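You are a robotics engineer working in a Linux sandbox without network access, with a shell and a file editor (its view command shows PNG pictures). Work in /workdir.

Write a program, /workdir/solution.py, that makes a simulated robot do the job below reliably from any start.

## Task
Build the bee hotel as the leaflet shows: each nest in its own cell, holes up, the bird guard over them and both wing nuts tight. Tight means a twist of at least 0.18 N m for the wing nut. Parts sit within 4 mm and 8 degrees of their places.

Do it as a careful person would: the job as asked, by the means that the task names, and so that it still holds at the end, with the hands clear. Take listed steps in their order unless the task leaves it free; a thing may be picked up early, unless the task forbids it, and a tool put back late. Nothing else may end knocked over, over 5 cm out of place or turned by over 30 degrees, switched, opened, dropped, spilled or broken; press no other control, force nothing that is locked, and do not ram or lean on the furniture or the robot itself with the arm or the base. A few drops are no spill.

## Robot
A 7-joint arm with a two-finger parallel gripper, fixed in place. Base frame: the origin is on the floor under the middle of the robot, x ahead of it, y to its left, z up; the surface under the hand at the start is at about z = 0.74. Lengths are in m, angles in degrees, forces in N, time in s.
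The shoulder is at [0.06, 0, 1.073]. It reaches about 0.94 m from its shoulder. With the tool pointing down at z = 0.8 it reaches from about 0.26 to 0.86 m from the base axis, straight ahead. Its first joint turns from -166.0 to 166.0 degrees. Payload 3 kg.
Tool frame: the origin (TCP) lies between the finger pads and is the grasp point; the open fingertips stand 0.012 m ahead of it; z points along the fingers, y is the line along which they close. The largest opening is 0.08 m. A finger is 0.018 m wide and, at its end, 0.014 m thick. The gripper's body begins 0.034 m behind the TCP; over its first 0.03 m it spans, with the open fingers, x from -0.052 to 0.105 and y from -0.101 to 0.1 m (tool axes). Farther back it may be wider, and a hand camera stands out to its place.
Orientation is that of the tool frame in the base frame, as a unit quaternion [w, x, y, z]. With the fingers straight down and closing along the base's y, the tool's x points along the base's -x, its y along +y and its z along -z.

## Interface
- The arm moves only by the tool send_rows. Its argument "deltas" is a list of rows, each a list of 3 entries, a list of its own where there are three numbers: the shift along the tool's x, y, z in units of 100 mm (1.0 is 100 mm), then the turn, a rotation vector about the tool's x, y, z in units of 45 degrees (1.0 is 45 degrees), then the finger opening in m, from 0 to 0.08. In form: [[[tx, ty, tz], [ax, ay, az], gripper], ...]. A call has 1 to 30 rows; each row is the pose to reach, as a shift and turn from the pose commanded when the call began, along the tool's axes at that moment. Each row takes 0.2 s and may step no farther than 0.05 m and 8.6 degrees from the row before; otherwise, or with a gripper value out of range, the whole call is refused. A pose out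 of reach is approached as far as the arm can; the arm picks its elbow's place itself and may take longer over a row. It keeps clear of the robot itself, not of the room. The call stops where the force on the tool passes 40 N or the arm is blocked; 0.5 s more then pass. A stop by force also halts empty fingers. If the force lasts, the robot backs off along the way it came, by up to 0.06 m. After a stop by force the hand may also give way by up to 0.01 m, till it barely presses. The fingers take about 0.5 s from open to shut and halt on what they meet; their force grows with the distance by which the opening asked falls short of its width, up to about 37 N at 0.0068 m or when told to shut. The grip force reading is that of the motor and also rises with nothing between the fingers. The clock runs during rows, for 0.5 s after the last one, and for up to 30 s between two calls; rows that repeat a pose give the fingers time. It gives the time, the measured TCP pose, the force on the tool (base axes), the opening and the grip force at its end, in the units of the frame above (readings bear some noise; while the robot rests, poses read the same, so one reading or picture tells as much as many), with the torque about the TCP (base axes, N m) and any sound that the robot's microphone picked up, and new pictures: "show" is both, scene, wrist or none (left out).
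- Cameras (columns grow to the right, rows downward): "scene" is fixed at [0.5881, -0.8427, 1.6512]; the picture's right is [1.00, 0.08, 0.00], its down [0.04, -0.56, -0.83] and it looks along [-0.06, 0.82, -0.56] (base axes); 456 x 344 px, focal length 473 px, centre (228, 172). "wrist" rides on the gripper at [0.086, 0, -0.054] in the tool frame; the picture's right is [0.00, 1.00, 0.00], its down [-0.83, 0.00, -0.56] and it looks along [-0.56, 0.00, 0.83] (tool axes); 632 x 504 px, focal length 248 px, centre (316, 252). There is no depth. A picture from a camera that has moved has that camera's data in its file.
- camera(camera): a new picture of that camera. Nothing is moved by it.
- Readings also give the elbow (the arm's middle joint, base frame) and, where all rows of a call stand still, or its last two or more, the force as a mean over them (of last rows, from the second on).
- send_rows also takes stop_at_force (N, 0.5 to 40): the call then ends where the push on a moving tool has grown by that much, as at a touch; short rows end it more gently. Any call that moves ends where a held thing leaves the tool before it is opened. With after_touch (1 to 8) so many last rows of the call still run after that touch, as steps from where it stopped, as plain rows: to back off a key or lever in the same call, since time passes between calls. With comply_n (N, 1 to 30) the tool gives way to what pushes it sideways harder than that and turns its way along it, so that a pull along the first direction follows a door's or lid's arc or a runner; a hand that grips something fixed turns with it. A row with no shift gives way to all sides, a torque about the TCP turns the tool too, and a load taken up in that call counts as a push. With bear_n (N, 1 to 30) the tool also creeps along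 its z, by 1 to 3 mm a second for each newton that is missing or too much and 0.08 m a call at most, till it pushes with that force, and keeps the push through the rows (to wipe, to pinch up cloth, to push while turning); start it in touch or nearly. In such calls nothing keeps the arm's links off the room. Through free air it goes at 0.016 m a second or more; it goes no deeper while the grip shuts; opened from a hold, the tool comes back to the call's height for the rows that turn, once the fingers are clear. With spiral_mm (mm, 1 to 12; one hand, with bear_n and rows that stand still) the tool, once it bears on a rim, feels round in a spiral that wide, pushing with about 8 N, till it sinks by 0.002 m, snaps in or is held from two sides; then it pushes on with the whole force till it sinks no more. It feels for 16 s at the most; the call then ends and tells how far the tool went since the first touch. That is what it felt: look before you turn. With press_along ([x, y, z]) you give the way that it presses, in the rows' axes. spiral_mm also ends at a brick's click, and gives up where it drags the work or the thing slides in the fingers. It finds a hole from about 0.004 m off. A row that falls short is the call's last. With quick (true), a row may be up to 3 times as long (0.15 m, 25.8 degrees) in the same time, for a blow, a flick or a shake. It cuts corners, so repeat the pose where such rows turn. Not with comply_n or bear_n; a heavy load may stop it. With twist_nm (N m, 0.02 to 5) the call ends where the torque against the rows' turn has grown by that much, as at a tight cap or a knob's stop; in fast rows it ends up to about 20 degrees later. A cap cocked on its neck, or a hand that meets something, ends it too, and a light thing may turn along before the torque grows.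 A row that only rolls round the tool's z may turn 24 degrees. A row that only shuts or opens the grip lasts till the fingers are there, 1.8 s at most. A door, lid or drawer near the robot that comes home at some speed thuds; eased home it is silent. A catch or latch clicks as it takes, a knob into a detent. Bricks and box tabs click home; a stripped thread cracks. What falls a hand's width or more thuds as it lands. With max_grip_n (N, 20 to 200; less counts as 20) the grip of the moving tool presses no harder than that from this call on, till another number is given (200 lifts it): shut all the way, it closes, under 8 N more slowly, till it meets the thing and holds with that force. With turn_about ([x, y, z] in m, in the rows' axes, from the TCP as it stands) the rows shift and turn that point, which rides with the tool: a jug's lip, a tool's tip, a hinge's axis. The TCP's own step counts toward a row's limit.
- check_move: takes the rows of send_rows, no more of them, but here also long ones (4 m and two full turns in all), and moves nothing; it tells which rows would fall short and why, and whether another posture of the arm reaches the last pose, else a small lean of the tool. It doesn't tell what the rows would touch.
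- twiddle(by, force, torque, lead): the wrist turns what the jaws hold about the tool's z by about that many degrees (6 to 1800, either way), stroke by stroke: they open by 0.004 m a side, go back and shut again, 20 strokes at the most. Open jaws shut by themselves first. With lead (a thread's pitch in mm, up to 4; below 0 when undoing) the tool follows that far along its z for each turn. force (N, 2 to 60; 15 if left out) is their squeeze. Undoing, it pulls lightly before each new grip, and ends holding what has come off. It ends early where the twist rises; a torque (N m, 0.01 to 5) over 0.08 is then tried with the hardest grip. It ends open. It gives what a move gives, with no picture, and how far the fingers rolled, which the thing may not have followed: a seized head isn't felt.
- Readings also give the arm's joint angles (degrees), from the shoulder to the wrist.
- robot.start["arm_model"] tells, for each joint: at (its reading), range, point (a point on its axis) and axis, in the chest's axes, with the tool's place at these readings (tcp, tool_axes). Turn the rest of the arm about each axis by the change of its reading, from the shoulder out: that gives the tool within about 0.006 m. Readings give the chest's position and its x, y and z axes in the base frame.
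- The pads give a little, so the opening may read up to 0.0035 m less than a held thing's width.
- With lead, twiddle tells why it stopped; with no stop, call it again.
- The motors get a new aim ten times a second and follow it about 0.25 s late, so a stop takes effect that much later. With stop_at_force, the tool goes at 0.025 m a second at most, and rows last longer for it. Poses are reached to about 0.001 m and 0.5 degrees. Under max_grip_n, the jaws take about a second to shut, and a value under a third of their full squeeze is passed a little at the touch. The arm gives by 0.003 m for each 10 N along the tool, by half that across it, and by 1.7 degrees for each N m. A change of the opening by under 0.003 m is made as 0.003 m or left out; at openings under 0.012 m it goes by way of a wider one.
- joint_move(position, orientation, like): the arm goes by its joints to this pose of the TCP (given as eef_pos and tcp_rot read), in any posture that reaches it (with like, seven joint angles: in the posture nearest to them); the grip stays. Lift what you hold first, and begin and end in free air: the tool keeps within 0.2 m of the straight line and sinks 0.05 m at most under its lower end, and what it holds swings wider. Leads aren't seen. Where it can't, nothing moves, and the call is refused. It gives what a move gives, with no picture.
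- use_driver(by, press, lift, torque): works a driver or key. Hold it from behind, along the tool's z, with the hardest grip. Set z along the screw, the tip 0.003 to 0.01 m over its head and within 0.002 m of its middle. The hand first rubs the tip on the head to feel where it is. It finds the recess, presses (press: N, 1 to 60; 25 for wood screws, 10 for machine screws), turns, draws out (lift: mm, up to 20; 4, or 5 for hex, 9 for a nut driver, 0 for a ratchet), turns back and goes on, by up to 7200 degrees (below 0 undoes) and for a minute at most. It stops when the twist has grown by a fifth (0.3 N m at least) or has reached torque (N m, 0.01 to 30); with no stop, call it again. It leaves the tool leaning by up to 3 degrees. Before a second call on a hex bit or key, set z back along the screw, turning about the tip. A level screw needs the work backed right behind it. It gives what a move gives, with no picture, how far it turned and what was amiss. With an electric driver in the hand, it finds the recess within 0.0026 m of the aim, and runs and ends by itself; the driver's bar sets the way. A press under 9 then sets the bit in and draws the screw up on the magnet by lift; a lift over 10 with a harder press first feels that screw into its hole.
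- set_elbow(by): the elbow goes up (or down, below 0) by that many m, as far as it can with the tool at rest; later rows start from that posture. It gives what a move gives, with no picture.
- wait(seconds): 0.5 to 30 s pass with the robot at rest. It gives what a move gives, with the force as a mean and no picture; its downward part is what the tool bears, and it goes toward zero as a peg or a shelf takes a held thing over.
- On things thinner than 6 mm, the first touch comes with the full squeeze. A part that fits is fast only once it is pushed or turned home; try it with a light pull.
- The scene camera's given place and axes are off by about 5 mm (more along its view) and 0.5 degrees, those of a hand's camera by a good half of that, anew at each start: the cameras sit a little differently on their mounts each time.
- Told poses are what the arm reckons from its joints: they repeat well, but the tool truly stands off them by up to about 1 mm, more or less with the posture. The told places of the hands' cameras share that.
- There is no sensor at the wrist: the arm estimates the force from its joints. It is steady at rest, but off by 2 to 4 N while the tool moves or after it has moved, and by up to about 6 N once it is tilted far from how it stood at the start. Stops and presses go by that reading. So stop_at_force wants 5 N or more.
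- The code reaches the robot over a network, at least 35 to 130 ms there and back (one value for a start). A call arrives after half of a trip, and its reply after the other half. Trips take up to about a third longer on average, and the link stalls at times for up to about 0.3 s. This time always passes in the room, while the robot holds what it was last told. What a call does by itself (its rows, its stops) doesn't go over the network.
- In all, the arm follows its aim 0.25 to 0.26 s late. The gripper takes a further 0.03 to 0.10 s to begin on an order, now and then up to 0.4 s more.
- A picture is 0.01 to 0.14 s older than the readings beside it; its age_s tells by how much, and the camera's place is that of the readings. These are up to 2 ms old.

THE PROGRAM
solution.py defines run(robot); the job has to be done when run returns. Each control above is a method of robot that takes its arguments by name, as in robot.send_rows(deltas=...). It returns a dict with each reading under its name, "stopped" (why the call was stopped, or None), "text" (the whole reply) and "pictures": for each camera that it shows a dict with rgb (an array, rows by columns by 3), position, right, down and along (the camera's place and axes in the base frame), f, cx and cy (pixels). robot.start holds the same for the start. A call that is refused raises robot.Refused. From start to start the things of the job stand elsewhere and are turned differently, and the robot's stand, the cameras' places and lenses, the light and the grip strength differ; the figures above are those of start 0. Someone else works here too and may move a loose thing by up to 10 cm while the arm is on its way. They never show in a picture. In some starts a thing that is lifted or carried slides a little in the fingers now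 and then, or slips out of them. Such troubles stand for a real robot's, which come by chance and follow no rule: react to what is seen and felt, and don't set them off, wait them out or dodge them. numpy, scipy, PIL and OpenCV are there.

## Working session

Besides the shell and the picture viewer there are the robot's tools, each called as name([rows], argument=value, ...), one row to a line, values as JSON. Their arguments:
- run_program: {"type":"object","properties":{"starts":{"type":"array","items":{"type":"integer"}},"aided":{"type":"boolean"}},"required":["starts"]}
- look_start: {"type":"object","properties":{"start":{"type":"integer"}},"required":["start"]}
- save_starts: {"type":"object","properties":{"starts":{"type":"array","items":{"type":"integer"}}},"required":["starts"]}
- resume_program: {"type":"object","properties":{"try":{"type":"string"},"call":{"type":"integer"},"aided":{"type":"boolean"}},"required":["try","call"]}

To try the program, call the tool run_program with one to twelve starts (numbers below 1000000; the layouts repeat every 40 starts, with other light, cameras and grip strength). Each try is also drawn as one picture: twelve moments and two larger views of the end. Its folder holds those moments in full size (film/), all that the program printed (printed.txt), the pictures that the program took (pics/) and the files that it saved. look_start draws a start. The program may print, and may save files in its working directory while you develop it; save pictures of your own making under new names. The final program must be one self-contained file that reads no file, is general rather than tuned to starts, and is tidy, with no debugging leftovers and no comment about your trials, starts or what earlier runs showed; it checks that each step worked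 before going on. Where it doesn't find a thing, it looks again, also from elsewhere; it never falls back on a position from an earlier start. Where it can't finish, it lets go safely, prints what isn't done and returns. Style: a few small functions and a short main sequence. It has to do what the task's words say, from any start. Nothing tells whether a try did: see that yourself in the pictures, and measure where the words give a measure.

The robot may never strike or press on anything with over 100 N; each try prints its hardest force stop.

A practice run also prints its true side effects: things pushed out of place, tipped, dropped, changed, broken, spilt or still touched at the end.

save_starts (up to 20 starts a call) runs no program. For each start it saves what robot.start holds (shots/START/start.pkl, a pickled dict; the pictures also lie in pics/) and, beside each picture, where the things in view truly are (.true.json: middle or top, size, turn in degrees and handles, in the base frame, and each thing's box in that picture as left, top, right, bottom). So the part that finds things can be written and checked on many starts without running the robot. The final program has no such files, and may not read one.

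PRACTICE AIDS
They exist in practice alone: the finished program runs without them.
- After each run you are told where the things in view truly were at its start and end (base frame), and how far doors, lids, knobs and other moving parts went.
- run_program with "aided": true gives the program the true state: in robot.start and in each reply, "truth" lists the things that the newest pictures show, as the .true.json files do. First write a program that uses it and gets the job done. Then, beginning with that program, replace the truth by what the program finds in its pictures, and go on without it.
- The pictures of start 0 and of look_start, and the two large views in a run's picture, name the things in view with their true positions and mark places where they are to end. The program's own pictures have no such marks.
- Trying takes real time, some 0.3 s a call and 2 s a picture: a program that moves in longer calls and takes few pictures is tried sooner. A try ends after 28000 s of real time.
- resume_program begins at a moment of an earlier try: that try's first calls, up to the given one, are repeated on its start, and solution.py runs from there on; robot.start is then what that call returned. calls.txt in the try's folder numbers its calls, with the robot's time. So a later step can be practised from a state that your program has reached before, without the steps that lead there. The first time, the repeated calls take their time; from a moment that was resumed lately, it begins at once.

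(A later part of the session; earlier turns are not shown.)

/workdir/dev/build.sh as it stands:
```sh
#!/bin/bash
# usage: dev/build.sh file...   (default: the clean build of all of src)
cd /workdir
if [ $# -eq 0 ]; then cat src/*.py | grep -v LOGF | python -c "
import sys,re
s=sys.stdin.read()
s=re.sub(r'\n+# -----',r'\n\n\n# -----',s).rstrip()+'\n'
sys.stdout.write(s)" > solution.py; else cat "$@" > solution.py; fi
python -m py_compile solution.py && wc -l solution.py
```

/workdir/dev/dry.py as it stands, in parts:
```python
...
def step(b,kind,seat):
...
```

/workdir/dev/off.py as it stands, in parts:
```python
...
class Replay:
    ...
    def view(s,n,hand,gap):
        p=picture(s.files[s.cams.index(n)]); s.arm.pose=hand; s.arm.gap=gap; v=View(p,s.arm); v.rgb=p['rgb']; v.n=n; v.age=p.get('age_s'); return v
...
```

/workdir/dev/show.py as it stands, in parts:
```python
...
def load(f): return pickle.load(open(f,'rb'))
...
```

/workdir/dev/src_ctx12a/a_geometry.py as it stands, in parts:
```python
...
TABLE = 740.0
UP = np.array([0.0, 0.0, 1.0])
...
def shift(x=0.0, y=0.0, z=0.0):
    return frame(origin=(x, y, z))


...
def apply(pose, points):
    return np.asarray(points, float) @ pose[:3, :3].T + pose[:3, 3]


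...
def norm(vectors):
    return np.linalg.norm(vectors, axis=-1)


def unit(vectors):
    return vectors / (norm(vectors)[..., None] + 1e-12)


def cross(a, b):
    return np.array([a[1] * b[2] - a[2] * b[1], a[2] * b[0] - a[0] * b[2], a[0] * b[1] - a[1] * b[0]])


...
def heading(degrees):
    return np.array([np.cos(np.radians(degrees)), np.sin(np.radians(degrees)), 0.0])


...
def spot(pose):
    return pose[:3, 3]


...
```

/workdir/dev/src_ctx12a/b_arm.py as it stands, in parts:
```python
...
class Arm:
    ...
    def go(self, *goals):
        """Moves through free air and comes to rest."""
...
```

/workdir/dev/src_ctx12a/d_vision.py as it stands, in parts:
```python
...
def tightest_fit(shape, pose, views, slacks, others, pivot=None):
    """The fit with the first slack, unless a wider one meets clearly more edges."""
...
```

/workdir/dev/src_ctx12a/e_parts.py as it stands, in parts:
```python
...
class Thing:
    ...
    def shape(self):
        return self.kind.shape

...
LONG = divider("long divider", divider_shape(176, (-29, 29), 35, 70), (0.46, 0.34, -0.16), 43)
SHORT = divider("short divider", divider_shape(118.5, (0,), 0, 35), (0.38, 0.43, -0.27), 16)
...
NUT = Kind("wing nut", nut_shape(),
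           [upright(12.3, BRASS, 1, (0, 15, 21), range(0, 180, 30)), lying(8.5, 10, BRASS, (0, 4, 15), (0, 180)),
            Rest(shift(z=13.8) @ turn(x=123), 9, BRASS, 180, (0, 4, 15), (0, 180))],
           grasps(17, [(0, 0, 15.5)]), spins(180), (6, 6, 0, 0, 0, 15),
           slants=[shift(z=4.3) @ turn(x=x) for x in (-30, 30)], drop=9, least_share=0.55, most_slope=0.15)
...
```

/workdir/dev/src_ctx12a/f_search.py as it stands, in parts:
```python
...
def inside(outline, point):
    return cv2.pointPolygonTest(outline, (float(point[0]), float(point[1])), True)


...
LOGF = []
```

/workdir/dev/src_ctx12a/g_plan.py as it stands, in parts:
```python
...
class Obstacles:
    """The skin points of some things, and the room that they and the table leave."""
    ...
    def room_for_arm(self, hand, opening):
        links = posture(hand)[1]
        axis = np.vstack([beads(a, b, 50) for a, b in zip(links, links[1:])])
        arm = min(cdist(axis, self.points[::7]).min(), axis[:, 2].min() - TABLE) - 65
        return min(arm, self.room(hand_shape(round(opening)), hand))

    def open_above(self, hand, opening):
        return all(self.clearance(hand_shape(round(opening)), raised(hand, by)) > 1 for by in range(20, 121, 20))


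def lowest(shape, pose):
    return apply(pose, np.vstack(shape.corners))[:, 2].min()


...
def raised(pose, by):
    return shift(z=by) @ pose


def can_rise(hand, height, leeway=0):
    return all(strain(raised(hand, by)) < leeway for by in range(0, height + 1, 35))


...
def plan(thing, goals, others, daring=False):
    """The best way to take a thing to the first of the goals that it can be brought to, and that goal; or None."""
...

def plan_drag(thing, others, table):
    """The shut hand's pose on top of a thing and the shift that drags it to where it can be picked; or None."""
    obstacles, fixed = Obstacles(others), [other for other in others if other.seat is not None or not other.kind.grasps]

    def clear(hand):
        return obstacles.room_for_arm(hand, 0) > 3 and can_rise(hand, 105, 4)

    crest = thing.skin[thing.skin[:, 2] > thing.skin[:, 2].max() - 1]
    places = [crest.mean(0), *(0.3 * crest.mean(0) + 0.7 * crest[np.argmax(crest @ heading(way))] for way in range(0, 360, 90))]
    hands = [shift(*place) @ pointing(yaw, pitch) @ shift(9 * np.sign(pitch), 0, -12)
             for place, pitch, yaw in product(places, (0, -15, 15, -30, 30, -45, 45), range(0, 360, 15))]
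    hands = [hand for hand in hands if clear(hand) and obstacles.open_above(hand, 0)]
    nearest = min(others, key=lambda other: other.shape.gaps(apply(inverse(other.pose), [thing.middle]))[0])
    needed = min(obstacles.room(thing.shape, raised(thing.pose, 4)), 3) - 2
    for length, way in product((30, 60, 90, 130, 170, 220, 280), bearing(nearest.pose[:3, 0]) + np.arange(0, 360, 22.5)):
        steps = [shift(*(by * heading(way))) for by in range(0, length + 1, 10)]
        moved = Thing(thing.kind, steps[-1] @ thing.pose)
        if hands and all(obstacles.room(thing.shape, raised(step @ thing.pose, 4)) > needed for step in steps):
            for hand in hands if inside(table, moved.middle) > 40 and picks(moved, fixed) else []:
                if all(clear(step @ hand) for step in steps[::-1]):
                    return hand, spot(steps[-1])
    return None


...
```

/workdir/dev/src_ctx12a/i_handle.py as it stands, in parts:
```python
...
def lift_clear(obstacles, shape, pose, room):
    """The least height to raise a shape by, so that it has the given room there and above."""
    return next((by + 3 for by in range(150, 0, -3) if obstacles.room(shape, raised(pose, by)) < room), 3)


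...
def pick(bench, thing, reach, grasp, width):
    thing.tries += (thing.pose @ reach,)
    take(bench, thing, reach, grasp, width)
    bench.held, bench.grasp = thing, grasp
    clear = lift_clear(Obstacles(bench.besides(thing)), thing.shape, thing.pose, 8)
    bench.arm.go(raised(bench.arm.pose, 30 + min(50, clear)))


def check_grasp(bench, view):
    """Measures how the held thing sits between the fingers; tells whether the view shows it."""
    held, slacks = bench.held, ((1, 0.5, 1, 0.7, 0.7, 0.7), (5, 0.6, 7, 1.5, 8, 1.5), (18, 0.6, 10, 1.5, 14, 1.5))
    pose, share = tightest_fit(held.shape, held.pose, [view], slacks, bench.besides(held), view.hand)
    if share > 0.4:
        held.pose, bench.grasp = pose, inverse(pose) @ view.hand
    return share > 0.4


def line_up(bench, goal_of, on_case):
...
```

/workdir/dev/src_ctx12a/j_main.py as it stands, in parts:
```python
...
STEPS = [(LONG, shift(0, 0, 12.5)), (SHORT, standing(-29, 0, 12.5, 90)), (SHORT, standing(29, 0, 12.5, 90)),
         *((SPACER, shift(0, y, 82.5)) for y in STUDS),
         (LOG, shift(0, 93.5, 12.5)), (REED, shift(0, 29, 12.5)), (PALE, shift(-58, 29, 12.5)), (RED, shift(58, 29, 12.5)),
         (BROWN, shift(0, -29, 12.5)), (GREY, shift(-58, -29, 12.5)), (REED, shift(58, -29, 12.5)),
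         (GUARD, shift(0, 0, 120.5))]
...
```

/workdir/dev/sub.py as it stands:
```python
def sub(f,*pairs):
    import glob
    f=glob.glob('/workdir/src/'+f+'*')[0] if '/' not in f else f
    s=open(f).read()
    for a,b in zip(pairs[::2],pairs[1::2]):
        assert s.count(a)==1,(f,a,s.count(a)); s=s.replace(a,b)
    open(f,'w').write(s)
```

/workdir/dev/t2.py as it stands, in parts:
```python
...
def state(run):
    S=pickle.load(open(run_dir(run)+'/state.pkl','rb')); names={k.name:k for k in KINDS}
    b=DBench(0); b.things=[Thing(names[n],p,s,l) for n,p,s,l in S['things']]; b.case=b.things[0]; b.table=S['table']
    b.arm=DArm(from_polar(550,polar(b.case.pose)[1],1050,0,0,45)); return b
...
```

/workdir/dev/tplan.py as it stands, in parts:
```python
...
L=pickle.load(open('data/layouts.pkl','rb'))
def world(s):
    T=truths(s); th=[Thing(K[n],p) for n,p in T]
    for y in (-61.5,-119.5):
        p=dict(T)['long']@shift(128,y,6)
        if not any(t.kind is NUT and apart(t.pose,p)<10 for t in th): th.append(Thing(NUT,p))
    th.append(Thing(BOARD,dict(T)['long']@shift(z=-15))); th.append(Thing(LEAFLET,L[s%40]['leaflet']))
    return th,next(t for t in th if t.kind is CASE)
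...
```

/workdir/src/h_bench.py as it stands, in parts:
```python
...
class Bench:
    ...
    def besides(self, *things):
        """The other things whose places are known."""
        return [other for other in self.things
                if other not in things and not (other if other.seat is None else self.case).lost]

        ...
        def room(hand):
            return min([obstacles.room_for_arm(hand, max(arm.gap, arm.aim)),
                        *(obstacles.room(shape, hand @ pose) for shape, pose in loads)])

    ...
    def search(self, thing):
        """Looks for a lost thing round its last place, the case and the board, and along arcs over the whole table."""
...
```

```bash
cd /workdir; cat > /tmp/held3.py <<'E'
import glob,re,numpy as np,collections
np.set_printoptions(precision=2,suppress=True,linewidth=170)
def nums(s): return [float(x) for x in re.findall(r'-?\d+\.?\d*(?:e-?\d+)?',s)]
R=collections.defaultdict(list)
for f in sorted(glob.glob('runs/0[3-5]*/log.txt')):
    cur=None
    for l in open(f):
        if ' grip 0 gap' in l: cur=[]
        m=re.search(r'TRUE held ([a-z ]+) err\(tool\) \[(.*?)\] tilt (\S+) believed (\S+)',l)
        if m and cur is not None and float(m.group(4))<8:
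            cur.append(nums(m.group(2)))
            if len(cur)==2: R[m.group(1)].append(cur[0]+cur[1]+[min(float(m.group(3)),180-float(m.group(3)))])
for k,v in R.items():
    v=np.array(v); z={'wing nut':4.5,'spacer':15,'bird guard':10}.get(k,35); los=np.array([-86,0,54+z]); los=los/np.linalg.norm(los); per=np.array([los[2],0,-los[0]])
    d=v[:,:3]-v[:,3:6]; still=(abs(d@per)<1.5)
    f=lambda E:f'{(E@los).mean():5.2f}±{(E@los).std():.2f} max {abs(E@los).max():.1f}'
    print(f'{k:18s}',len(v),'still',still.sum(),'| prior',f(v[still,:3]),'| fit',f(v[still,3:6]))
    if k in('spacer','wing nut'):
        for r in v[~still]: print('      moved: prior',r[:3],'fit',r[3:6],'tilt',r[6])
E
python /tmp/held3.py; sed -n 209,223p src/c_shapes.py
```

```text
long divider       82 still 73 | prior -0.22±0.60 max 2.1 | fit -0.80±0.61 max 2.2
short divider      154 still 151 | prior  0.03±1.00 max 8.9 | fit -0.27±0.92 max 9.1
spacer             159 still 147 | prior -0.03±1.12 max 7.8 | fit -0.18±0.91 max 7.0
      moved: prior [0.43 0.28 0.66] fit [-2.25  0.85  0.37] tilt 4.0
      moved: prior [1.37 0.59 2.51] fit [ 0.96  0.57 -0.88] tilt 1.0
      moved: prior [-0.26 -0.33  0.79] fit [-2.15 -0.4  -1.56] tilt 7.0
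      moved: prior [-0.21 -0.41 -0.74] fit [-2.99 -0.45 -1.52] tilt 6.0
      moved: prior [-2.31  0.01  2.21] fit [-3.43 -0.27 -2.48] tilt 6.0
      moved: prior [-0.25  0.54  1.81] fit [-0.65  0.75 -0.57] tilt 1.0
      moved: prior [0.08 0.1  0.86] fit [-0.35  0.22 -0.86] tilt 0.0
      moved: prior [-0.64  0.54 -1.47] fit [ 0.12 -0.07 -0.06] tilt 0.0
      moved: prior [-1.8   0.66  3.77] fit [-2.02 -0.28  0.09] tilt 6.0
      moved: prior [-0.1   0.22  1.37] fit [-2.08  0.3   0.1 ] tilt 5.0
      moved: prior [0.92 0.26 1.18] fit [-0.87  0.21  0.59] tilt 0.0
      moved: prior [ 1.91  1.36 -0.59] fit [ 1.6   1.53 -2.87] tilt 7.0
nest log           87 still 83 | prior  0.02±0.61 max 2.2 | fit -1.00±0.51 max 2.4
reed bundle        116 still 101 | prior -0.72±1.12 max 5.2 | fit  0.23±0.75 max 3.3
pale nest block    59 still 56 | prior  0.08±0.70 max 2.0 | fit -1.06±0.62 max 2.1
red nest block     58 still 57 | prior -0.10±0.77 max 2.7 | fit -1.16±0.44 max 2.5
brown nest block   59 still 57 | prior -0.08±0.86 max 4.8 | fit -1.01±0.53 max 2.3
grey nest block    57 still 54 | prior  0.03±0.63 max 2.0 | fit -1.34±0.53 max 2.5
bird guard         66 still 63 | prior  0.15±0.60 max 1.6 | fit -0.19±0.45 max 1.3
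wing nut           122 still 120 | prior -0.85±0.92 max 3.5 | fit -1.41±0.97 max 4.1
      moved: prior [ 0.24 -0.26  1.09] fit [-0.49 -0.19 -0.49] tilt 0.0
      moved: prior [-0.65 -0.17  0.69] fit [ 1.28  0.48 -2.57] tilt 0.0
def board_shape():
    board = Shape(6).box(-100, 160, -146, 23, 0, 15, lined=True)
    for x, y, half in ((0, 0, 83), (-28, -62, 54), (-28, -120, 54)):
        for side in (-1, 1):
            board.box(x - half, x + half, y + side * 3.3, y + side * 10, 15, 27.5)
            board.line((x - half, y + side * 10, 27.5), (x + half, y + side * 10, 27.5))
    return board.box(68, 72, -64, -60, 15, 27).box(68, 72, -122, -118, 15, 27)


def leaflet_shape():
    leaflet = Shape(12).box(-214, 214, 0, 306, -4, 0)
    leaflet.loop(rectangle(-214, 214, 0, 306), 0)
    return leaflet.turned(turn(x=60)).box(-214, 214, 7, 50, 0, 10).box(-190, 190, 80, 190, 20, 120)
```

```bash
cd /workdir; cat >> /tmp/held3.py <<'E'
print()
for k in ('wing nut','spacer'):
    v=np.array(R[k]); z={'wing nut':4.5,'spacer':15}[k]; los=np.array([-86,0,54+z]); los=los/np.linalg.norm(los)
    v=v[(abs(v[:,:3]).max(1)<5)&(v[:,6]<3)]; d=v[:,:3]-v[:,3:6]
    for name,keep in (('prior',None),('fit',1),('half',.5),('quarter',.25),('none',0)):
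        E=v[:,:3] if keep is None else v[:,3:6]+(1-keep)*(d@los)[:,None]*los
        print(k,f'{name:8s}','mean',E.mean(0),'rms',np.sqrt((E**2).mean(0)),'max',abs(E).max(0),'n>2',(abs(E[:,0])>2).sum(),len(E))
E
python /tmp/held3.py | tail -10
```

```text
wing nut prior    mean [ 0.26  0.07 -0.97] rms [0.85 0.5  1.19] max [2.3  1.23 2.41] n>2 1 117
wing nut fit      mean [ 0.81  0.08 -1.23] rms [1.18 0.51 1.37] max [2.92 1.74 2.83] n>2 9 117
wing nut half     mean [ 0.56  0.08 -1.07] rms [0.94 0.51 1.18] max [2.19 1.74 2.46] n>2 3 117
wing nut quarter  mean [ 0.43  0.08 -0.98] rms [0.88 0.51 1.11] max [2.07 1.74 2.39] n>2 2 117
wing nut none     mean [ 0.31  0.08 -0.9 ] rms [0.89 0.51 1.06] max [2.11 1.74 2.32] n>2 1 117
spacer prior    mean [-0.08  0.14 -0.23] rms [0.8  0.53 0.79] max [2.26 1.55 2.67] n>2 2 150
spacer fit      mean [-0.05  0.14 -0.44] rms [0.64 0.58 0.63] max [2.18 2.16 1.47] n>2 1 150
spacer half     mean [-0.11  0.14 -0.39] rms [0.68 0.58 0.62] max [2.09 2.16 1.96] n>2 1 150
spacer quarter  mean [-0.14  0.14 -0.37] rms [0.74 0.58 0.65] max [2.16 2.16 2.2 ] n>2 3 150
spacer none     mean [-0.17  0.14 -0.34] rms [0.81 0.58 0.69] max [2.54 2.16 2.45] n>2 3 150
```

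```bash
cd /workdir; python - <<'E'
import sys; sys.path.insert(0,'dev')
from sub import sub
sub('i_','''    pose, share = tightest_fit(held.shape, held.pose, [view], slacks, bench.besides(held), view.hand)
    if share > 0.4:
''','''    pose, share = tightest_fit(held.shape, held.pose, [view], slacks, bench.besides(held), view.hand)
    sight, moved = unit(held.middle - spot(view.camera)), apply(pose, held.shape.middle) - held.middle
    if held.kind is NUT and norm(cross(moved, sight)) < 2.5:
        pose = shift(*(-(moved @ sight) * sight)) @ pose
    if share > 0.4:
''','''    """Measures how the held thing sits between the fingers; tells whether the view shows it."""
''','''    """Measures how the held thing sits between the fingers; tells whether the view shows it. A nut is
    too small for a picture to tell its distance, so that is kept unless the nut is seen to have slid."""
''','''    bench.held, bench.grasp = thing, grasp
    clear = lift_clear(Obstacles(bench.besides(thing)), thing.shape, thing.pose, 8)
    bench.arm.go(raised(bench.arm.pose, 30 + min(50, clear)))
''','''    bench.held, bench.grasp = thing, grasp
    obstacles, hand = Obstacles(bench.besides(thing)), bench.arm.pose
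    inward = plan_inward(thing, hand, width, obstacles, bench.table)
    clear = lift_clear(obstacles, thing.shape, inward @ thing.pose, 8)
    bench.arm.go(raised(hand, inward[2, 3]), inward @ hand, raised(inward @ hand, 30 + min(50, clear)))
''')
sub('g_','''def plan_drag(''','''def plan_inward(thing, hand, width, obstacles, table):
    """A low shift that takes a thing from near the table's edge toward its middle before it is lifted high."""
    def safety(step):
        return min(inside(table, apply(step, thing.middle)), 130) - 0.5 * step[2, 3] - 0.1 * norm(step[:2, 3])

    def clear(step):
        return (obstacles.room(thing.shape, step @ thing.pose) > 7 and obstacles.room_for_arm(step @ hand, width) > 7
                and obstacles.open_above(step @ hand, width) and can_rise(step @ hand, 105))

    steps = [np.eye(4)]
    if lowest(thing.shape, thing.pose) < TABLE + 5 and safety(steps[0]) < 110:
        for height, way in product((12, 25, 40), range(0, 360, 15)):
            steps += takewhile(clear, (shift(*(by * heading(way) + height * UP)) for by in range(10, 131, 10)))
    return max(steps, key=safety)


def plan_drag(''')
E
sed -n 1,22p src/a_geometry.py; cat dev/tplan.py
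```

```text
"""Builds the bee hotel of the leaflet with a wrist camera and edge models of its parts.

Lengths are in mm and angles in degrees; poses are 4 x 4 matrices.
"""
from contextlib import suppress
from dataclasses import dataclass
from functools import cached_property, lru_cache
from itertools import product

import cv2
import numpy as np
from scipy.spatial.distance import cdist
from scipy.spatial.transform import Rotation

TABLE = 740.0
UP = np.array([0.0, 0.0, 1.0])


# ---------------------------------------------------------------- geometry

def frame(axes=np.eye(3), origin=(0, 0, 0)):
    pose = np.eye(4)
"""Offline planning check with true poses over the layouts."""
import sys; exec(open('/workdir/dev/off.py').read().replace("/workdir/src/",sys.argv[1]+'/'))
L=pickle.load(open('data/layouts.pkl','rb'))
def world(s):
    T=truths(s); th=[Thing(K[n],p) for n,p in T]
    for y in (-61.5,-119.5):
        p=dict(T)['long']@shift(128,y,6)
        if not any(t.kind is NUT and apart(t.pose,p)<10 for t in th): th.append(Thing(NUT,p))
    th.append(Thing(BOARD,dict(T)['long']@shift(z=-15))); th.append(Thing(LEAFLET,L[s%40]['leaflet']))
    return th,next(t for t in th if t.kind is CASE)
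def sim(s):
    th,case=world(s); notes=[]; table=L[s]['table']
    for kind,seat in STEPS+[(NUT,shift(0,y,142)) for y in STUDS]:
        loose=[t for t in th if t.kind is kind and t.seat is None]; done=False
        if not loose: continue
        for k in range(5):
            for t in loose:
                o=[x for x in th if x is not t]; w=not done and plan(t,[case.pose@seat],o)
                if w: t.pose=case.pose@seat; t.seat=seat; done=True
            if done: break
            t=loose[0]; o=[x for x in th if x is not t]; w=plan_aside(t,o,table)
            if not w:
                tall=sorted([x for x in o if x.kind in (*NESTS,LONG,SHORT,SPACER) and x.seat is None],key=lambda x:x.shape.gaps(apply(inverse(x.pose),[t.middle]))[0])
                for c,x in enumerate(tall[:4]):
                    w=plan_aside(t,[y for y in o if y not in tall[:c+1]],table) and plan_aside(x,[y for y in th if y is not x],table)
                    if w: t=x; break
            if w: notes.append(f'{kind.name[:5]}>{t.kind.name[:5]}'); t.pose=w[1]
            else: break
        if not done: notes.append(f'!!FAIL {kind.name}'); loose[0].pose=case.pose@seat; loose[0].seat=seat
    return notes
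for s in range(40):
    n=sim(s)
    if n: print(s,' '.join(n),end=' | ',flush=True)
print()
```

```bash
cd /workdir; sed -i 's/^from itertools import product$/from itertools import product, takewhile/' src/a_geometry.py; cat > /tmp/tin.py <<'E'
import sys; sys.argv=['','/workdir/src']
src=open('/workdir/dev/tplan.py').read().split('def sim')[0]; exec(src)
rows=[]
for s in range(0,40):
    th,case=world(s); table=L[s]['table']
    for kind,seat in STEPS[:-1]:
        loose=[t for t in th if t.kind is kind and t.seat is None]
        if not loose: continue
        t=loose[0]; o=[x for x in th if x is not t]; e=inside(table,t.middle)
        if e<110 and kind not in (LONG,SHORT):
            w=plan(t,[case.pose@seat],o)
            if w:
                (reach,grasp,width),_=w; t0=time.time(); st=plan_inward(t,t.pose@reach,width,Obstacles(o),table)
                rows.append((s,kind.name[:5],e,inside(table,apply(st,t.middle)),st[2,3],norm(st[:2,3]),time.time()-t0))
        t.pose=case.pose@seat; t.seat=seat
A=np.array([r[2:] for r in rows])
print(len(A),'before',np.percentile(A[:,0],[0,25,50,75]),'after',np.percentile(A[:,1],[0,10,25,50,75]),'heights',np.unique(A[:,2],return_counts=True),'time max',A[:,4].max())
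risk=lambda e:np.degrees(np.arccos(np.clip(e/90,0,1))).sum()/180/40
print('risk sum per start',risk(A[:,0]),risk(A[:,1]))
for r in rows:
    if r[3]<80: print(r[0],r[1],np.round(r[2:6]),end=' | ')
E
time python /tmp/tin.py
```

```text
Still running in the background as job /tmp/bash_jobs.1000/067210030d4a (pid 9929).
```

```bash
cat /tmp/bash_jobs.1000/067210030d4a/stdout /tmp/bash_jobs.1000/067210030d4a/stderr; ps aux --sort=-%cpu | head -4 | cut -c1-150
```

```text
USER       PID %CPU %MEM    VSZ   RSS TTY      STAT START   TIME COMMAND
root         1  0.3  0.3  66972 15076 ?        S<Ll Dec30   6:34 /process_api --firecracker-init --addr 0.0.0.0:2024 --max-ws-buffer-size 32768 --bloc
```

```bash
kill -- -$(cat /tmp/bash_jobs.1000/067210030d4a/pid); cd /workdir; python - <<'E'
import re
f='src/g_plan.py'; s=open(f).read()
a=s.index('def plan_inward'); b=s.index('def plan_drag')
s=s[:a]+'''def plan_inward(thing, hand, width, obstacles, table):
    """A low shift that takes a thing from near the table's edge toward its middle before it is lifted high."""
    def step(height, way, length):
        return shift(*(height * UP + length * heading(way)))

    def safety(option):
        return min(inside(table, apply(step(*option), thing.middle)), 130) - 0.5 * option[0] - 0.1 * option[2]

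    @lru_cache(None)
    def clear(height, way, length):
        moved = step(height, way, length)
        return length == 0 or (clear(height, way, length - 15) and obstacles.room(thing.shape, moved @ thing.pose) > 8
                               and obstacles.room_for_arm(moved @ hand, width) > 8)

    options = product((12, 25, 40), range(0, 360, 20), range(15, 121, 15)) if lowest(thing.shape, thing.pose) < TABLE + 5 else ()
    least = safety((0, 0, 0)) + 10
    for option in sorted((option for option in options if safety(option) > least), key=safety, reverse=True):
        if clear(*option) and can_rise(step(*option) @ hand, 105) and obstacles.open_above(step(*option) @ hand, width):
            return step(*option)
    return np.eye(4)


'''+s[b:]
open(f,'w').write(s)
E
sed -i 's/^from itertools import product, takewhile$/from itertools import product/' src/a_geometry.py; sed -i 's/range(0,40)/range(0,40,2)/; s/\/180\/40/\/180\/20/' /tmp/tin.py; time timeout 100 python /tmp/tin.py
```

```text
77 before [-935.84 -166.23   38.66   78.66] after [-817.12 -392.68  -51.09  118.25  132.62] heights (array([ 0., 12., 25., 40.]), array([ 1, 61,  9,  6])) time max 0.11707782745361328
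risk sum per start 1.2368041376785976 0.6797209768414751
0 nest  [20. 80. 12. 60.] | 6 nest  [-29.  76.  12. 105.] | 6 pale  [-170.  -51.   25.  120.] | 6 red n [-257. -198.   12.  120.] | 6 brown [-166.  -68.   12.  120.] | 6 grey  [-26.  47.  12.  75.] | 6 reed  [-11.  64.  12.  75.] | 16 space [-501. -381.   40.  120.] | 16 space [-428. -310.   40.  120.] | 16 nest  [-936. -817.   12.  120.] | 16 reed  [-914. -795.   12.  120.] | 16 pale  [-695. -575.   12.  120.] | 16 red n [-653. -563.   12.   90.] | 16 brown [-860. -747.   12.  120.] | 16 grey  [-709. -609.   12.  105.] | 16 reed  [-528. -410.   12.  120.] | 18 nest  [-330. -210.   12.  120.] | 18 reed  [-398. -278.   12.  120.] | 18 pale  [ 6. 76. 12. 90.] | 18 red n [-225. -132.   12.  120.] | 18 grey  [-187.  -67.   12.  120.] | 18 reed  [-105.   15.   40.  120.] | 22 nest  [-130.  -16.   12.  120.] | 22 reed  [-238. -119.   12.  120.] | 22 brown [-48.  -4.  12.  45.] | 22 grey  [-244. -125.   12.  120.] | 22 reed  [-31.  31.  12.  75.] | 28 space [-560. -451.   25.  120.] | 28 space [-215. -151.   25.  120.] | 28 pale  [-41.  72.  12. 120.] | 28 reed  [-109.   10.   40.  120.] | real	1m3.285s
user	1m29.650s
sys	0m0.672s
```

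```bash
cd /workdir; python - <<'E'
s=open('/tmp/tin.py').read()
s=s.replace("rows=[]\n","""rows=[]
TB={}
for d in sorted(glob.glob('/workdir/runs/0[34]*')):
    if os.path.exists(d+'/state.pkl') and os.path.exists(d+'/truth.pkl'):
        st=pickle.load(open(d+'/state.pkl','rb'))
        if st['table'] is not None: TB.setdefault(int(d.split('start')[1])%40,st['table'])
""",1).replace("table=L[s]['table']","table=TB[s]").replace("range(0,40,2)","(1,3,5,7,9,11,13,15,17,19,21,23,25,27,29,31,33,35,37,39)")
open('/tmp/tin.py','w').write(s)
E
time timeout 100 python /tmp/tin.py; dev/build.sh src/*.py dev/instr.py
```

```text
60 before [13.71 51.64 67.78 90.42] after [ 56.01 119.91 130.12 132.65 135.59] heights (array([ 0., 12., 25., 40.]), array([ 5, 49,  3,  3])) time max 0.12448501586914062
risk sum per start 0.591537720584244 0.03466069125686127
1 space [77. 77.  0.  0.] | 23 reed  [56. 56.  0.  0.] | 33 space [78. 78.  0.  0.] | 1781 solution.py
real	0m52.321s
user	1m10.280s
sys	0m0.427s
```

run_program(starts=[99,103,105], aided=true)

```text
start 99: the program ran to its end; ended at 777 s after 448 calls; force stops 0; side effects: none; picture: runs/057_start99/film.png
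truly, at the start (base frame, m): bee hotel case middle [0.407, 0.443, 0.814], turned -119.0 degrees; long divider middle [0.503, 0.191, 0.79], turned -42.0 degrees; short divider middle [0.44, 0.164, 0.79], turned -42.0 degrees; spacer middle [0.548, 0.25, 0.746], turned -113.0 degrees; short divider middle [0.401, 0.121, 0.79], turned -42.0 degrees; spacer middle [0.531, -0.063, 0.759], turned -125.0 degrees; pale nest block middle [0.293, 0.309, 0.785], turned -44.0 degrees; reed bundle middle [0.064, 0.455, 0.785], turned -149.0 degrees; red nest block middle [0.299, 0.741, 0.785], turned -61.0 degrees; grey nest block middle [0.252, 0.555, 0.785], turned -81.0 degrees; brown nest block middle [0.063, 0.584, 0.785], turned -104.0 degrees; reed bundle middle [-0.032, 0.564, 0.785], turned -55.0 degrees; nest log middle [0.141, 0.393, 0.785], turned -2.0 degrees; bird guard middle [0.672, 0.237, 0.748], turned -19.0 degrees; wing nut middle [0.556, 0.058, 0.772], turned -42.0 degrees; wing nut middle [0.517, 0.016, 0.772], turned -42.0 degrees
truly, at the end (base frame, m): bee hotel case middle [0.407, 0.442, 0.814], turned -119.0 degrees; long divider middle [0.376, 0.459, 0.788], turned -119.0 degrees; short divider middle [0.361, 0.434, 0.788], turned -29.0 degrees; spacer middle [0.43, 0.43, 0.842], turned -96.0 degrees; short divider middle [0.39, 0.485, 0.788], turned -29.0 degrees; spacer middle [0.323, 0.489, 0.842], turned -50.0 degrees; pale nest block middle [0.429, 0.497, 0.798], turned -118.0 degrees; reed bundle middle [0.323, 0.422, 0.798], turned -177.0 degrees; red nest block middle [0.373, 0.394, 0.798], turned -119.0 degrees; grey nest block middle [0.379, 0.524, 0.798], turned -119.0 degrees; brown nest block middle [0.35, 0.472, 0.798], turned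 61.0 degrees; reed bundle middle [0.402, 0.444, 0.798], turned -83.0 degrees; nest log middle [0.458, 0.414, 0.798], turned -2.0 degrees; bird guard middle [0.376, 0.459, 0.869], turned 61.0 degrees; wing nut middle [0.429, 0.43, 0.888], turned -148.0 degrees; wing nut middle [0.323, 0.489, 0.888], turned 33.0 degrees
The bee hotel is built and both wing nuts are tight.

start 103: the program ran to its end; ended at 1136 s after 636 calls; force stops 0; side effects: none; picture: runs/057_start103/film.png
truly, at the start (base frame, m): bee hotel case middle [0.423, 0.58, 0.814], turned 35.0 degrees; long divider middle [0.573, 0.351, 0.79], turned -46.0 degrees; short divider middle [0.509, 0.329, 0.79], turned -46.0 degrees; spacer middle [0.61, 0.49, 0.75], turned 36.0 degrees; short divider middle [0.467, 0.288, 0.79], turned -46.0 degrees; spacer middle [0.521, 0.358, 0.774], turned -42.0 degrees; pale nest block middle [0.355, 0.361, 0.785], turned -91.0 degrees; reed bundle middle [0.041, 0.697, 0.785], turned -6.0 degrees; red nest block middle [0.237, 0.781, 0.785], turned -174.0 degrees; grey nest block middle [0.039, 0.807, 0.785], turned -36.0 degrees; brown nest block middle [0.108, 0.753, 0.785], turned -67.0 degrees; reed bundle middle [0.177, 0.632, 0.785], turned 175.0 degrees; nest log middle [0.267, 0.457, 0.785], turned 1.0 degrees; bird guard middle [0.651, 0.447, 0.748], turned -50.0 degrees; wing nut middle [0.617, 0.216, 0.772], turned -46.0 degrees; wing nut middle [0.576, 0.176, 0.772], turned -46.0 degrees
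truly, at the end (base frame, m): bee hotel case middle [0.426, 0.578, 0.814], turned 32.0 degrees; long divider middle [0.446, 0.548, 0.788], turned -148.0 degrees; short divider middle [0.47, 0.563, 0.788], turned -58.0 degrees; spacer middle [0.413, 0.599, 0.842], turned 102.0 degrees; short divider middle [0.421, 0.533, 0.788], turned -58.0 degrees; spacer middle [0.478, 0.496, 0.842], turned -41.0 degrees; pale nest block middle [0.382, 0.542, 0.798], turned -148.0 degrees; reed bundle middle [0.511, 0.554, 0.798], turned 138.0 degrees; red nest block middle [0.479, 0.603, 0.798], turned 122.0 degrees; grey nest block middle [0.411, 0.493, 0.798], turned -148.0 degrees; brown nest block middle [0.462, 0.524, 0.798], turned -58.0 degrees; reed bundle middle [0.43, 0.573, 0.798], turned 27.0 degrees; nest log middle [0.398, 0.627, 0.798], turned 2.0 degrees; bird guard middle [0.446, 0.548, 0.869], turned 32.0 degrees; wing nut middle [0.413, 0.6, 0.888], turned -180.0 degrees; wing nut middle [0.477, 0.496, 0.888], turned 180.0 degrees
The bee hotel is built and both wing nuts are tight.

start 105: the program ran to its end; ended at 774 s after 445 calls; force stops 0; side effects: none; picture: runs/057_start105/film.png
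truly, at the start (base frame, m): bee hotel case middle [0.457, 0.487, 0.814], turned 47.0 degrees; long divider middle [0.604, 0.181, 0.79], turned -45.0 degrees; short divider middle [0.54, 0.156, 0.79], turned -45.0 degrees; spacer middle [0.389, 0.233, 0.759], turned 83.0 degrees; short divider middle [0.5, 0.115, 0.79], turned -45.0 degrees; spacer middle [0.762, 0.248, 0.762], turned -140.0 degrees; pale nest block middle [0.107, 0.8, 0.785], turned 46.0 degrees; reed bundle middle [0.212, 0.511, 0.785], turned 115.0 degrees; red nest block middle [0.37, 0.643, 0.785], turned 88.0 degrees; grey nest block middle [0.277, 0.401, 0.785], turned -84.0 degrees; brown nest block middle [0.264, 0.752, 0.785], turned 158.0 degrees; reed bundle middle [0.153, 0.654, 0.785], turned -133.0 degrees; nest log middle [0.088, 0.56, 0.785], turned 13.0 degrees; bird guard middle [0.719, 0.29, 0.748], turned -34.0 degrees; wing nut middle [0.652, 0.047, 0.772], turned -45.0 degrees; wing nut middle [0.611, 0.006, 0.772], turned -45.0 degrees
truly, at the end (base frame, m): bee hotel case middle [0.457, 0.486, 0.814], turned 48.0 degrees; long divider middle [0.483, 0.462, 0.788], turned -132.0 degrees; short divider middle [0.463, 0.44, 0.788], turned -42.0 degrees; spacer middle [0.528, 0.42, 0.842], turned 100.0 degrees; short divider middle [0.502, 0.483, 0.788], turned -42.0 degrees; spacer middle [0.438, 0.503, 0.842], turned -108.0 degrees; pale nest block middle [0.422, 0.439, 0.798], turned 138.0 degrees; reed bundle middle [0.542, 0.485, 0.798], turned 87.0 degrees; red nest block middle [0.499, 0.524, 0.798], turned 48.0 degrees; grey nest block middle [0.466, 0.399, 0.798], turned -132.0 degrees; brown nest block middle [0.504, 0.441, 0.798], turned 138.0 degrees;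 reed bundle middle [0.46, 0.482, 0.798], turned 94.0 degrees; nest log middle [0.415, 0.524, 0.798], turned -10.0 degrees; bird guard middle [0.483, 0.462, 0.869], turned 48.0 degrees; wing nut middle [0.528, 0.421, 0.888], turned -169.0 degrees; wing nut middle [0.438, 0.503, 0.888], turned -161.0 degrees
The bee hotel is built and both wing nuts are tight.
```

```bash
cd /workdir; for s in 99 103 105; do echo "== $s"; grep -h "CALL\|TROUBLE\|set_aside\|TRUE held wing\|feel False" runs/057_start$s/log.txt | grep -v "twist\|rose by\|stopped in row [0-9]*: the push\|grew" | cut -c1-170 | sed 's/ft_force.*stopped/stopped/' | head -40; done
```

```text
== 99
[271]    TRUE held wing nut err(tool) [-0.6   0.15 -0.65] tilt 0 believed 0.0
[273]    TRUE held wing nut err(tool) [-0.9  -0.21 -1.06] tilt 1 believed 0.0
[276]   CALL send_rows {'stop_at_force': 8.0} | eef_pos: [0.3227, 0.4894, 0.8976] ; ft_force: [-1.1, -0.4, -0.1] ; opening: 0.0157 ; j: [29.9, 18.8, 31.9, 125.1, -15.0, 4
[276]   feel False left [-0.42  0.42  6.16] 
[372]    TRUE held wing nut err(tool) [ 0.3  -0.22 -1.34] tilt 0 believed 0.0
[374]    TRUE held wing nut err(tool) [ 0.42  0.18 -1.1 ] tilt 0 believed 0.0
[376]    TRUE held wing nut err(tool) [ 0.22 -0.18 -1.32] tilt 2 believed 0.0
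[379]   CALL send_rows {'stop_at_force': 8.0} | eef_pos: [0.4291, 0.4308, 0.8976] ; ft_force: [-0.4, 0.2, -0.6] ; opening: 0.0157 ; j: [27.6, 18.6, 22.0, 123.5, -10.7, 39
[379]   feel False left [ 0.22 -0.02  5.88] 
== 103
[175]   CALL send_rows {} | eef_pos: [0.2379, 0.7813, 0.8638] ; ft_force: [2.0, 1.8, -0.2] ; mean force: [1.31, 1.41, -0.24] ; opening: 0.0 ; j: [77.4, 53.6, -1.3, 71.1, 
[175]  TROUBLE in build_in : a part slipped out of the fingers
[195]   CALL send_rows {'stop_at_force': 8.0} | eef_pos: [0.2309, 0.8254, 0.8009] ; ft_force: [0.7, 0.8, 0.4] ; opening: 0.0617 ; j: [81.8, 73.9, -7.4, 43.8, 7.2, 47.9, 1
[195]   feel False left [-0.32  0.32 35.9 ] 
[195]  TROUBLE in set_aside : the fingers met something at the red nest block
[195]  TROUBLE in build_in : the fingers met something at the red nest block
[215]   CALL send_rows {'stop_at_force': 8.0} | eef_pos: [0.2307, 0.8268, 0.8002] ; ft_force: [1.5, -0.2, 0.8] ; opening: 0.0617 ; j: [81.9, 74.4, -7.7, 43.1, 7.7, 47.8, 
[215]   feel False left [-0.7   1.77 35.2 ] 
[215]  TROUBLE in set_aside : the fingers met something at the red nest block
[215]  TROUBLE in build_in : the fingers met something at the red nest block
[236]   CALL send_rows {'stop_at_force': 8.0} | eef_pos: [0.2308, 0.8251, 0.7973] ; ft_force: [0.5, 0.1, -1.5] ; opening: 0.0617 ; j: [68.5, 71.1, 17.6, 53.5, -22.8, 38.4
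[236]   feel False left [-0.94  0.39 10.3 ] 
[236]  TROUBLE in set_aside : the fingers met something at the red nest block
[236]  TROUBLE in build_in : the fingers met something at the red nest block
[273] === set_aside red nest block True fallen True (3.3s)
[297] === set_aside red nest block True fallen False 
[359]   CALL send_rows {} | eef_pos: [0.0974, 0.746, 0.8698] ; ft_force: [1.5, 1.5, -1.8] ; mean force: [1.25, 1.5, -1.71] ; opening: 0.0 ; j: [86.0, 48.8, 1.5, 74.7, -1.
[359]  TROUBLE in build_in : a part slipped out of the fingers
[386]   CALL send_rows {} | eef_pos: [0.1613, 0.6625, 0.8502] ; stopped in r
[386]  TROUBLE in line_up : a part slipped out of the fingers
[386]  TROUBLE in set_aside : a part slipped out of the fingers
[386]  TROUBLE in build_in : a part slipped out of the fingers
[421] === set_aside reed bundle True fallen False (2.5s)
[468]    TRUE held wing nut err(tool) [-0.51 -0.16 -1.27] tilt 0 believed 0.0
[470]    TRUE held wing nut err(tool) [ 0.63  0.43 -1.21] tilt 0 believed 0.0
[472]    TRUE held wing nut err(tool) [-0.26  0.31 -1.11] tilt 0 believed 0.0
[475]   CALL send_rows {'stop_at_force': 8.0} | eef_pos: [0.4788, 0.5009, 0.897] ; ft_force: [2.1, -1.3, -0.7] ; opening: 0.0158 ; j: [85.1, 37.1, -39.7, 102.2, 29.3, 51.
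[475]   feel False left [ 0.37 -0.01  5.79] 
[561]    TRUE held wing nut err(tool) [ 1.04  0.72 -1.23] tilt 1 believed 0.0
[563]    TRUE held wing nut err(tool) [ 0.78  0.49 -0.86] tilt 0 believed 0.0
[566]   CALL send_rows {'stop_at_force': 8.0} | eef_pos: [0.414, 0.5991, 0.8967] ; ft_force: [0.2, -0.9, 1.8] ; opening: 0.0158 ; j: [87.5, 42.6, -34.7, 90.5, 27.4, 55.5,
[566]   feel False left [0.12 0.62 5.3 ] 
== 105
[274]    TRUE held wing nut err(tool) [ 1.2   0.64 -0.23] tilt 0 believed 0.0
[276]    TRUE held wing nut err(tool) [ 0.19  0.57 -0.44] tilt 0 believed 0.0
[278]    TRUE held wing nut err(tool) [ 0.56 -0.12 -0.68] tilt 1 believed 0.0
[281]   CALL send_rows {'stop_at_force': 8.0} | eef_pos: [0.5285, 0.4217, 0.8985] ; ft_force: [-1.2, -2.0, 2.5] ; opening: 0.0158 ; j: [38.5, 26.1, 3.8, 109.4, -2.4, 44.2
[281]   feel False left [ 0.17 -0.17  6.28] 
[364]    TRUE held wing nut err(tool) [-0.13 -0.22 -0.31] tilt 0 believed 0.0
[366]    TRUE held wing nut err(tool) [-0.32  0.66 -0.71] tilt 1 believed 0.0
[368]   CALL send_rows {'stop_at_force': 8.0} | eef_pos: [0.4394, 0.5034, 0.898] ; ft_force: [-0.9, -1.5, 3.2] ; opening: 0.0158 ; j: [41.1, 26.8, 12.7, 109.2, -8.2, 44.6
[368]   feel False left [-0.55  0.49 -0.47] 
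[369]   CALL send_rows {'stop_at_force': 8.0} | eef_pos: [0.4394, 0.5034, 0.898] ; ft_force: [-0.6, -1.1, 3.2] ; opening: 0.0158 ; j: [41.1, 26.8, 12.8, 109.2, -8.2, 44.6
[369]   feel False left [0. 0. 7.] 
```

```bash
cd /workdir; dev/build.sh; rm -rf dev/src_ctx12b; cp -r src dev/src_ctx12b; awk 'length>130' solution.py | wc -l; grep -c "LOGF\|truth\|pickle" solution.py
```

```text
1686 solution.py
1
0
```

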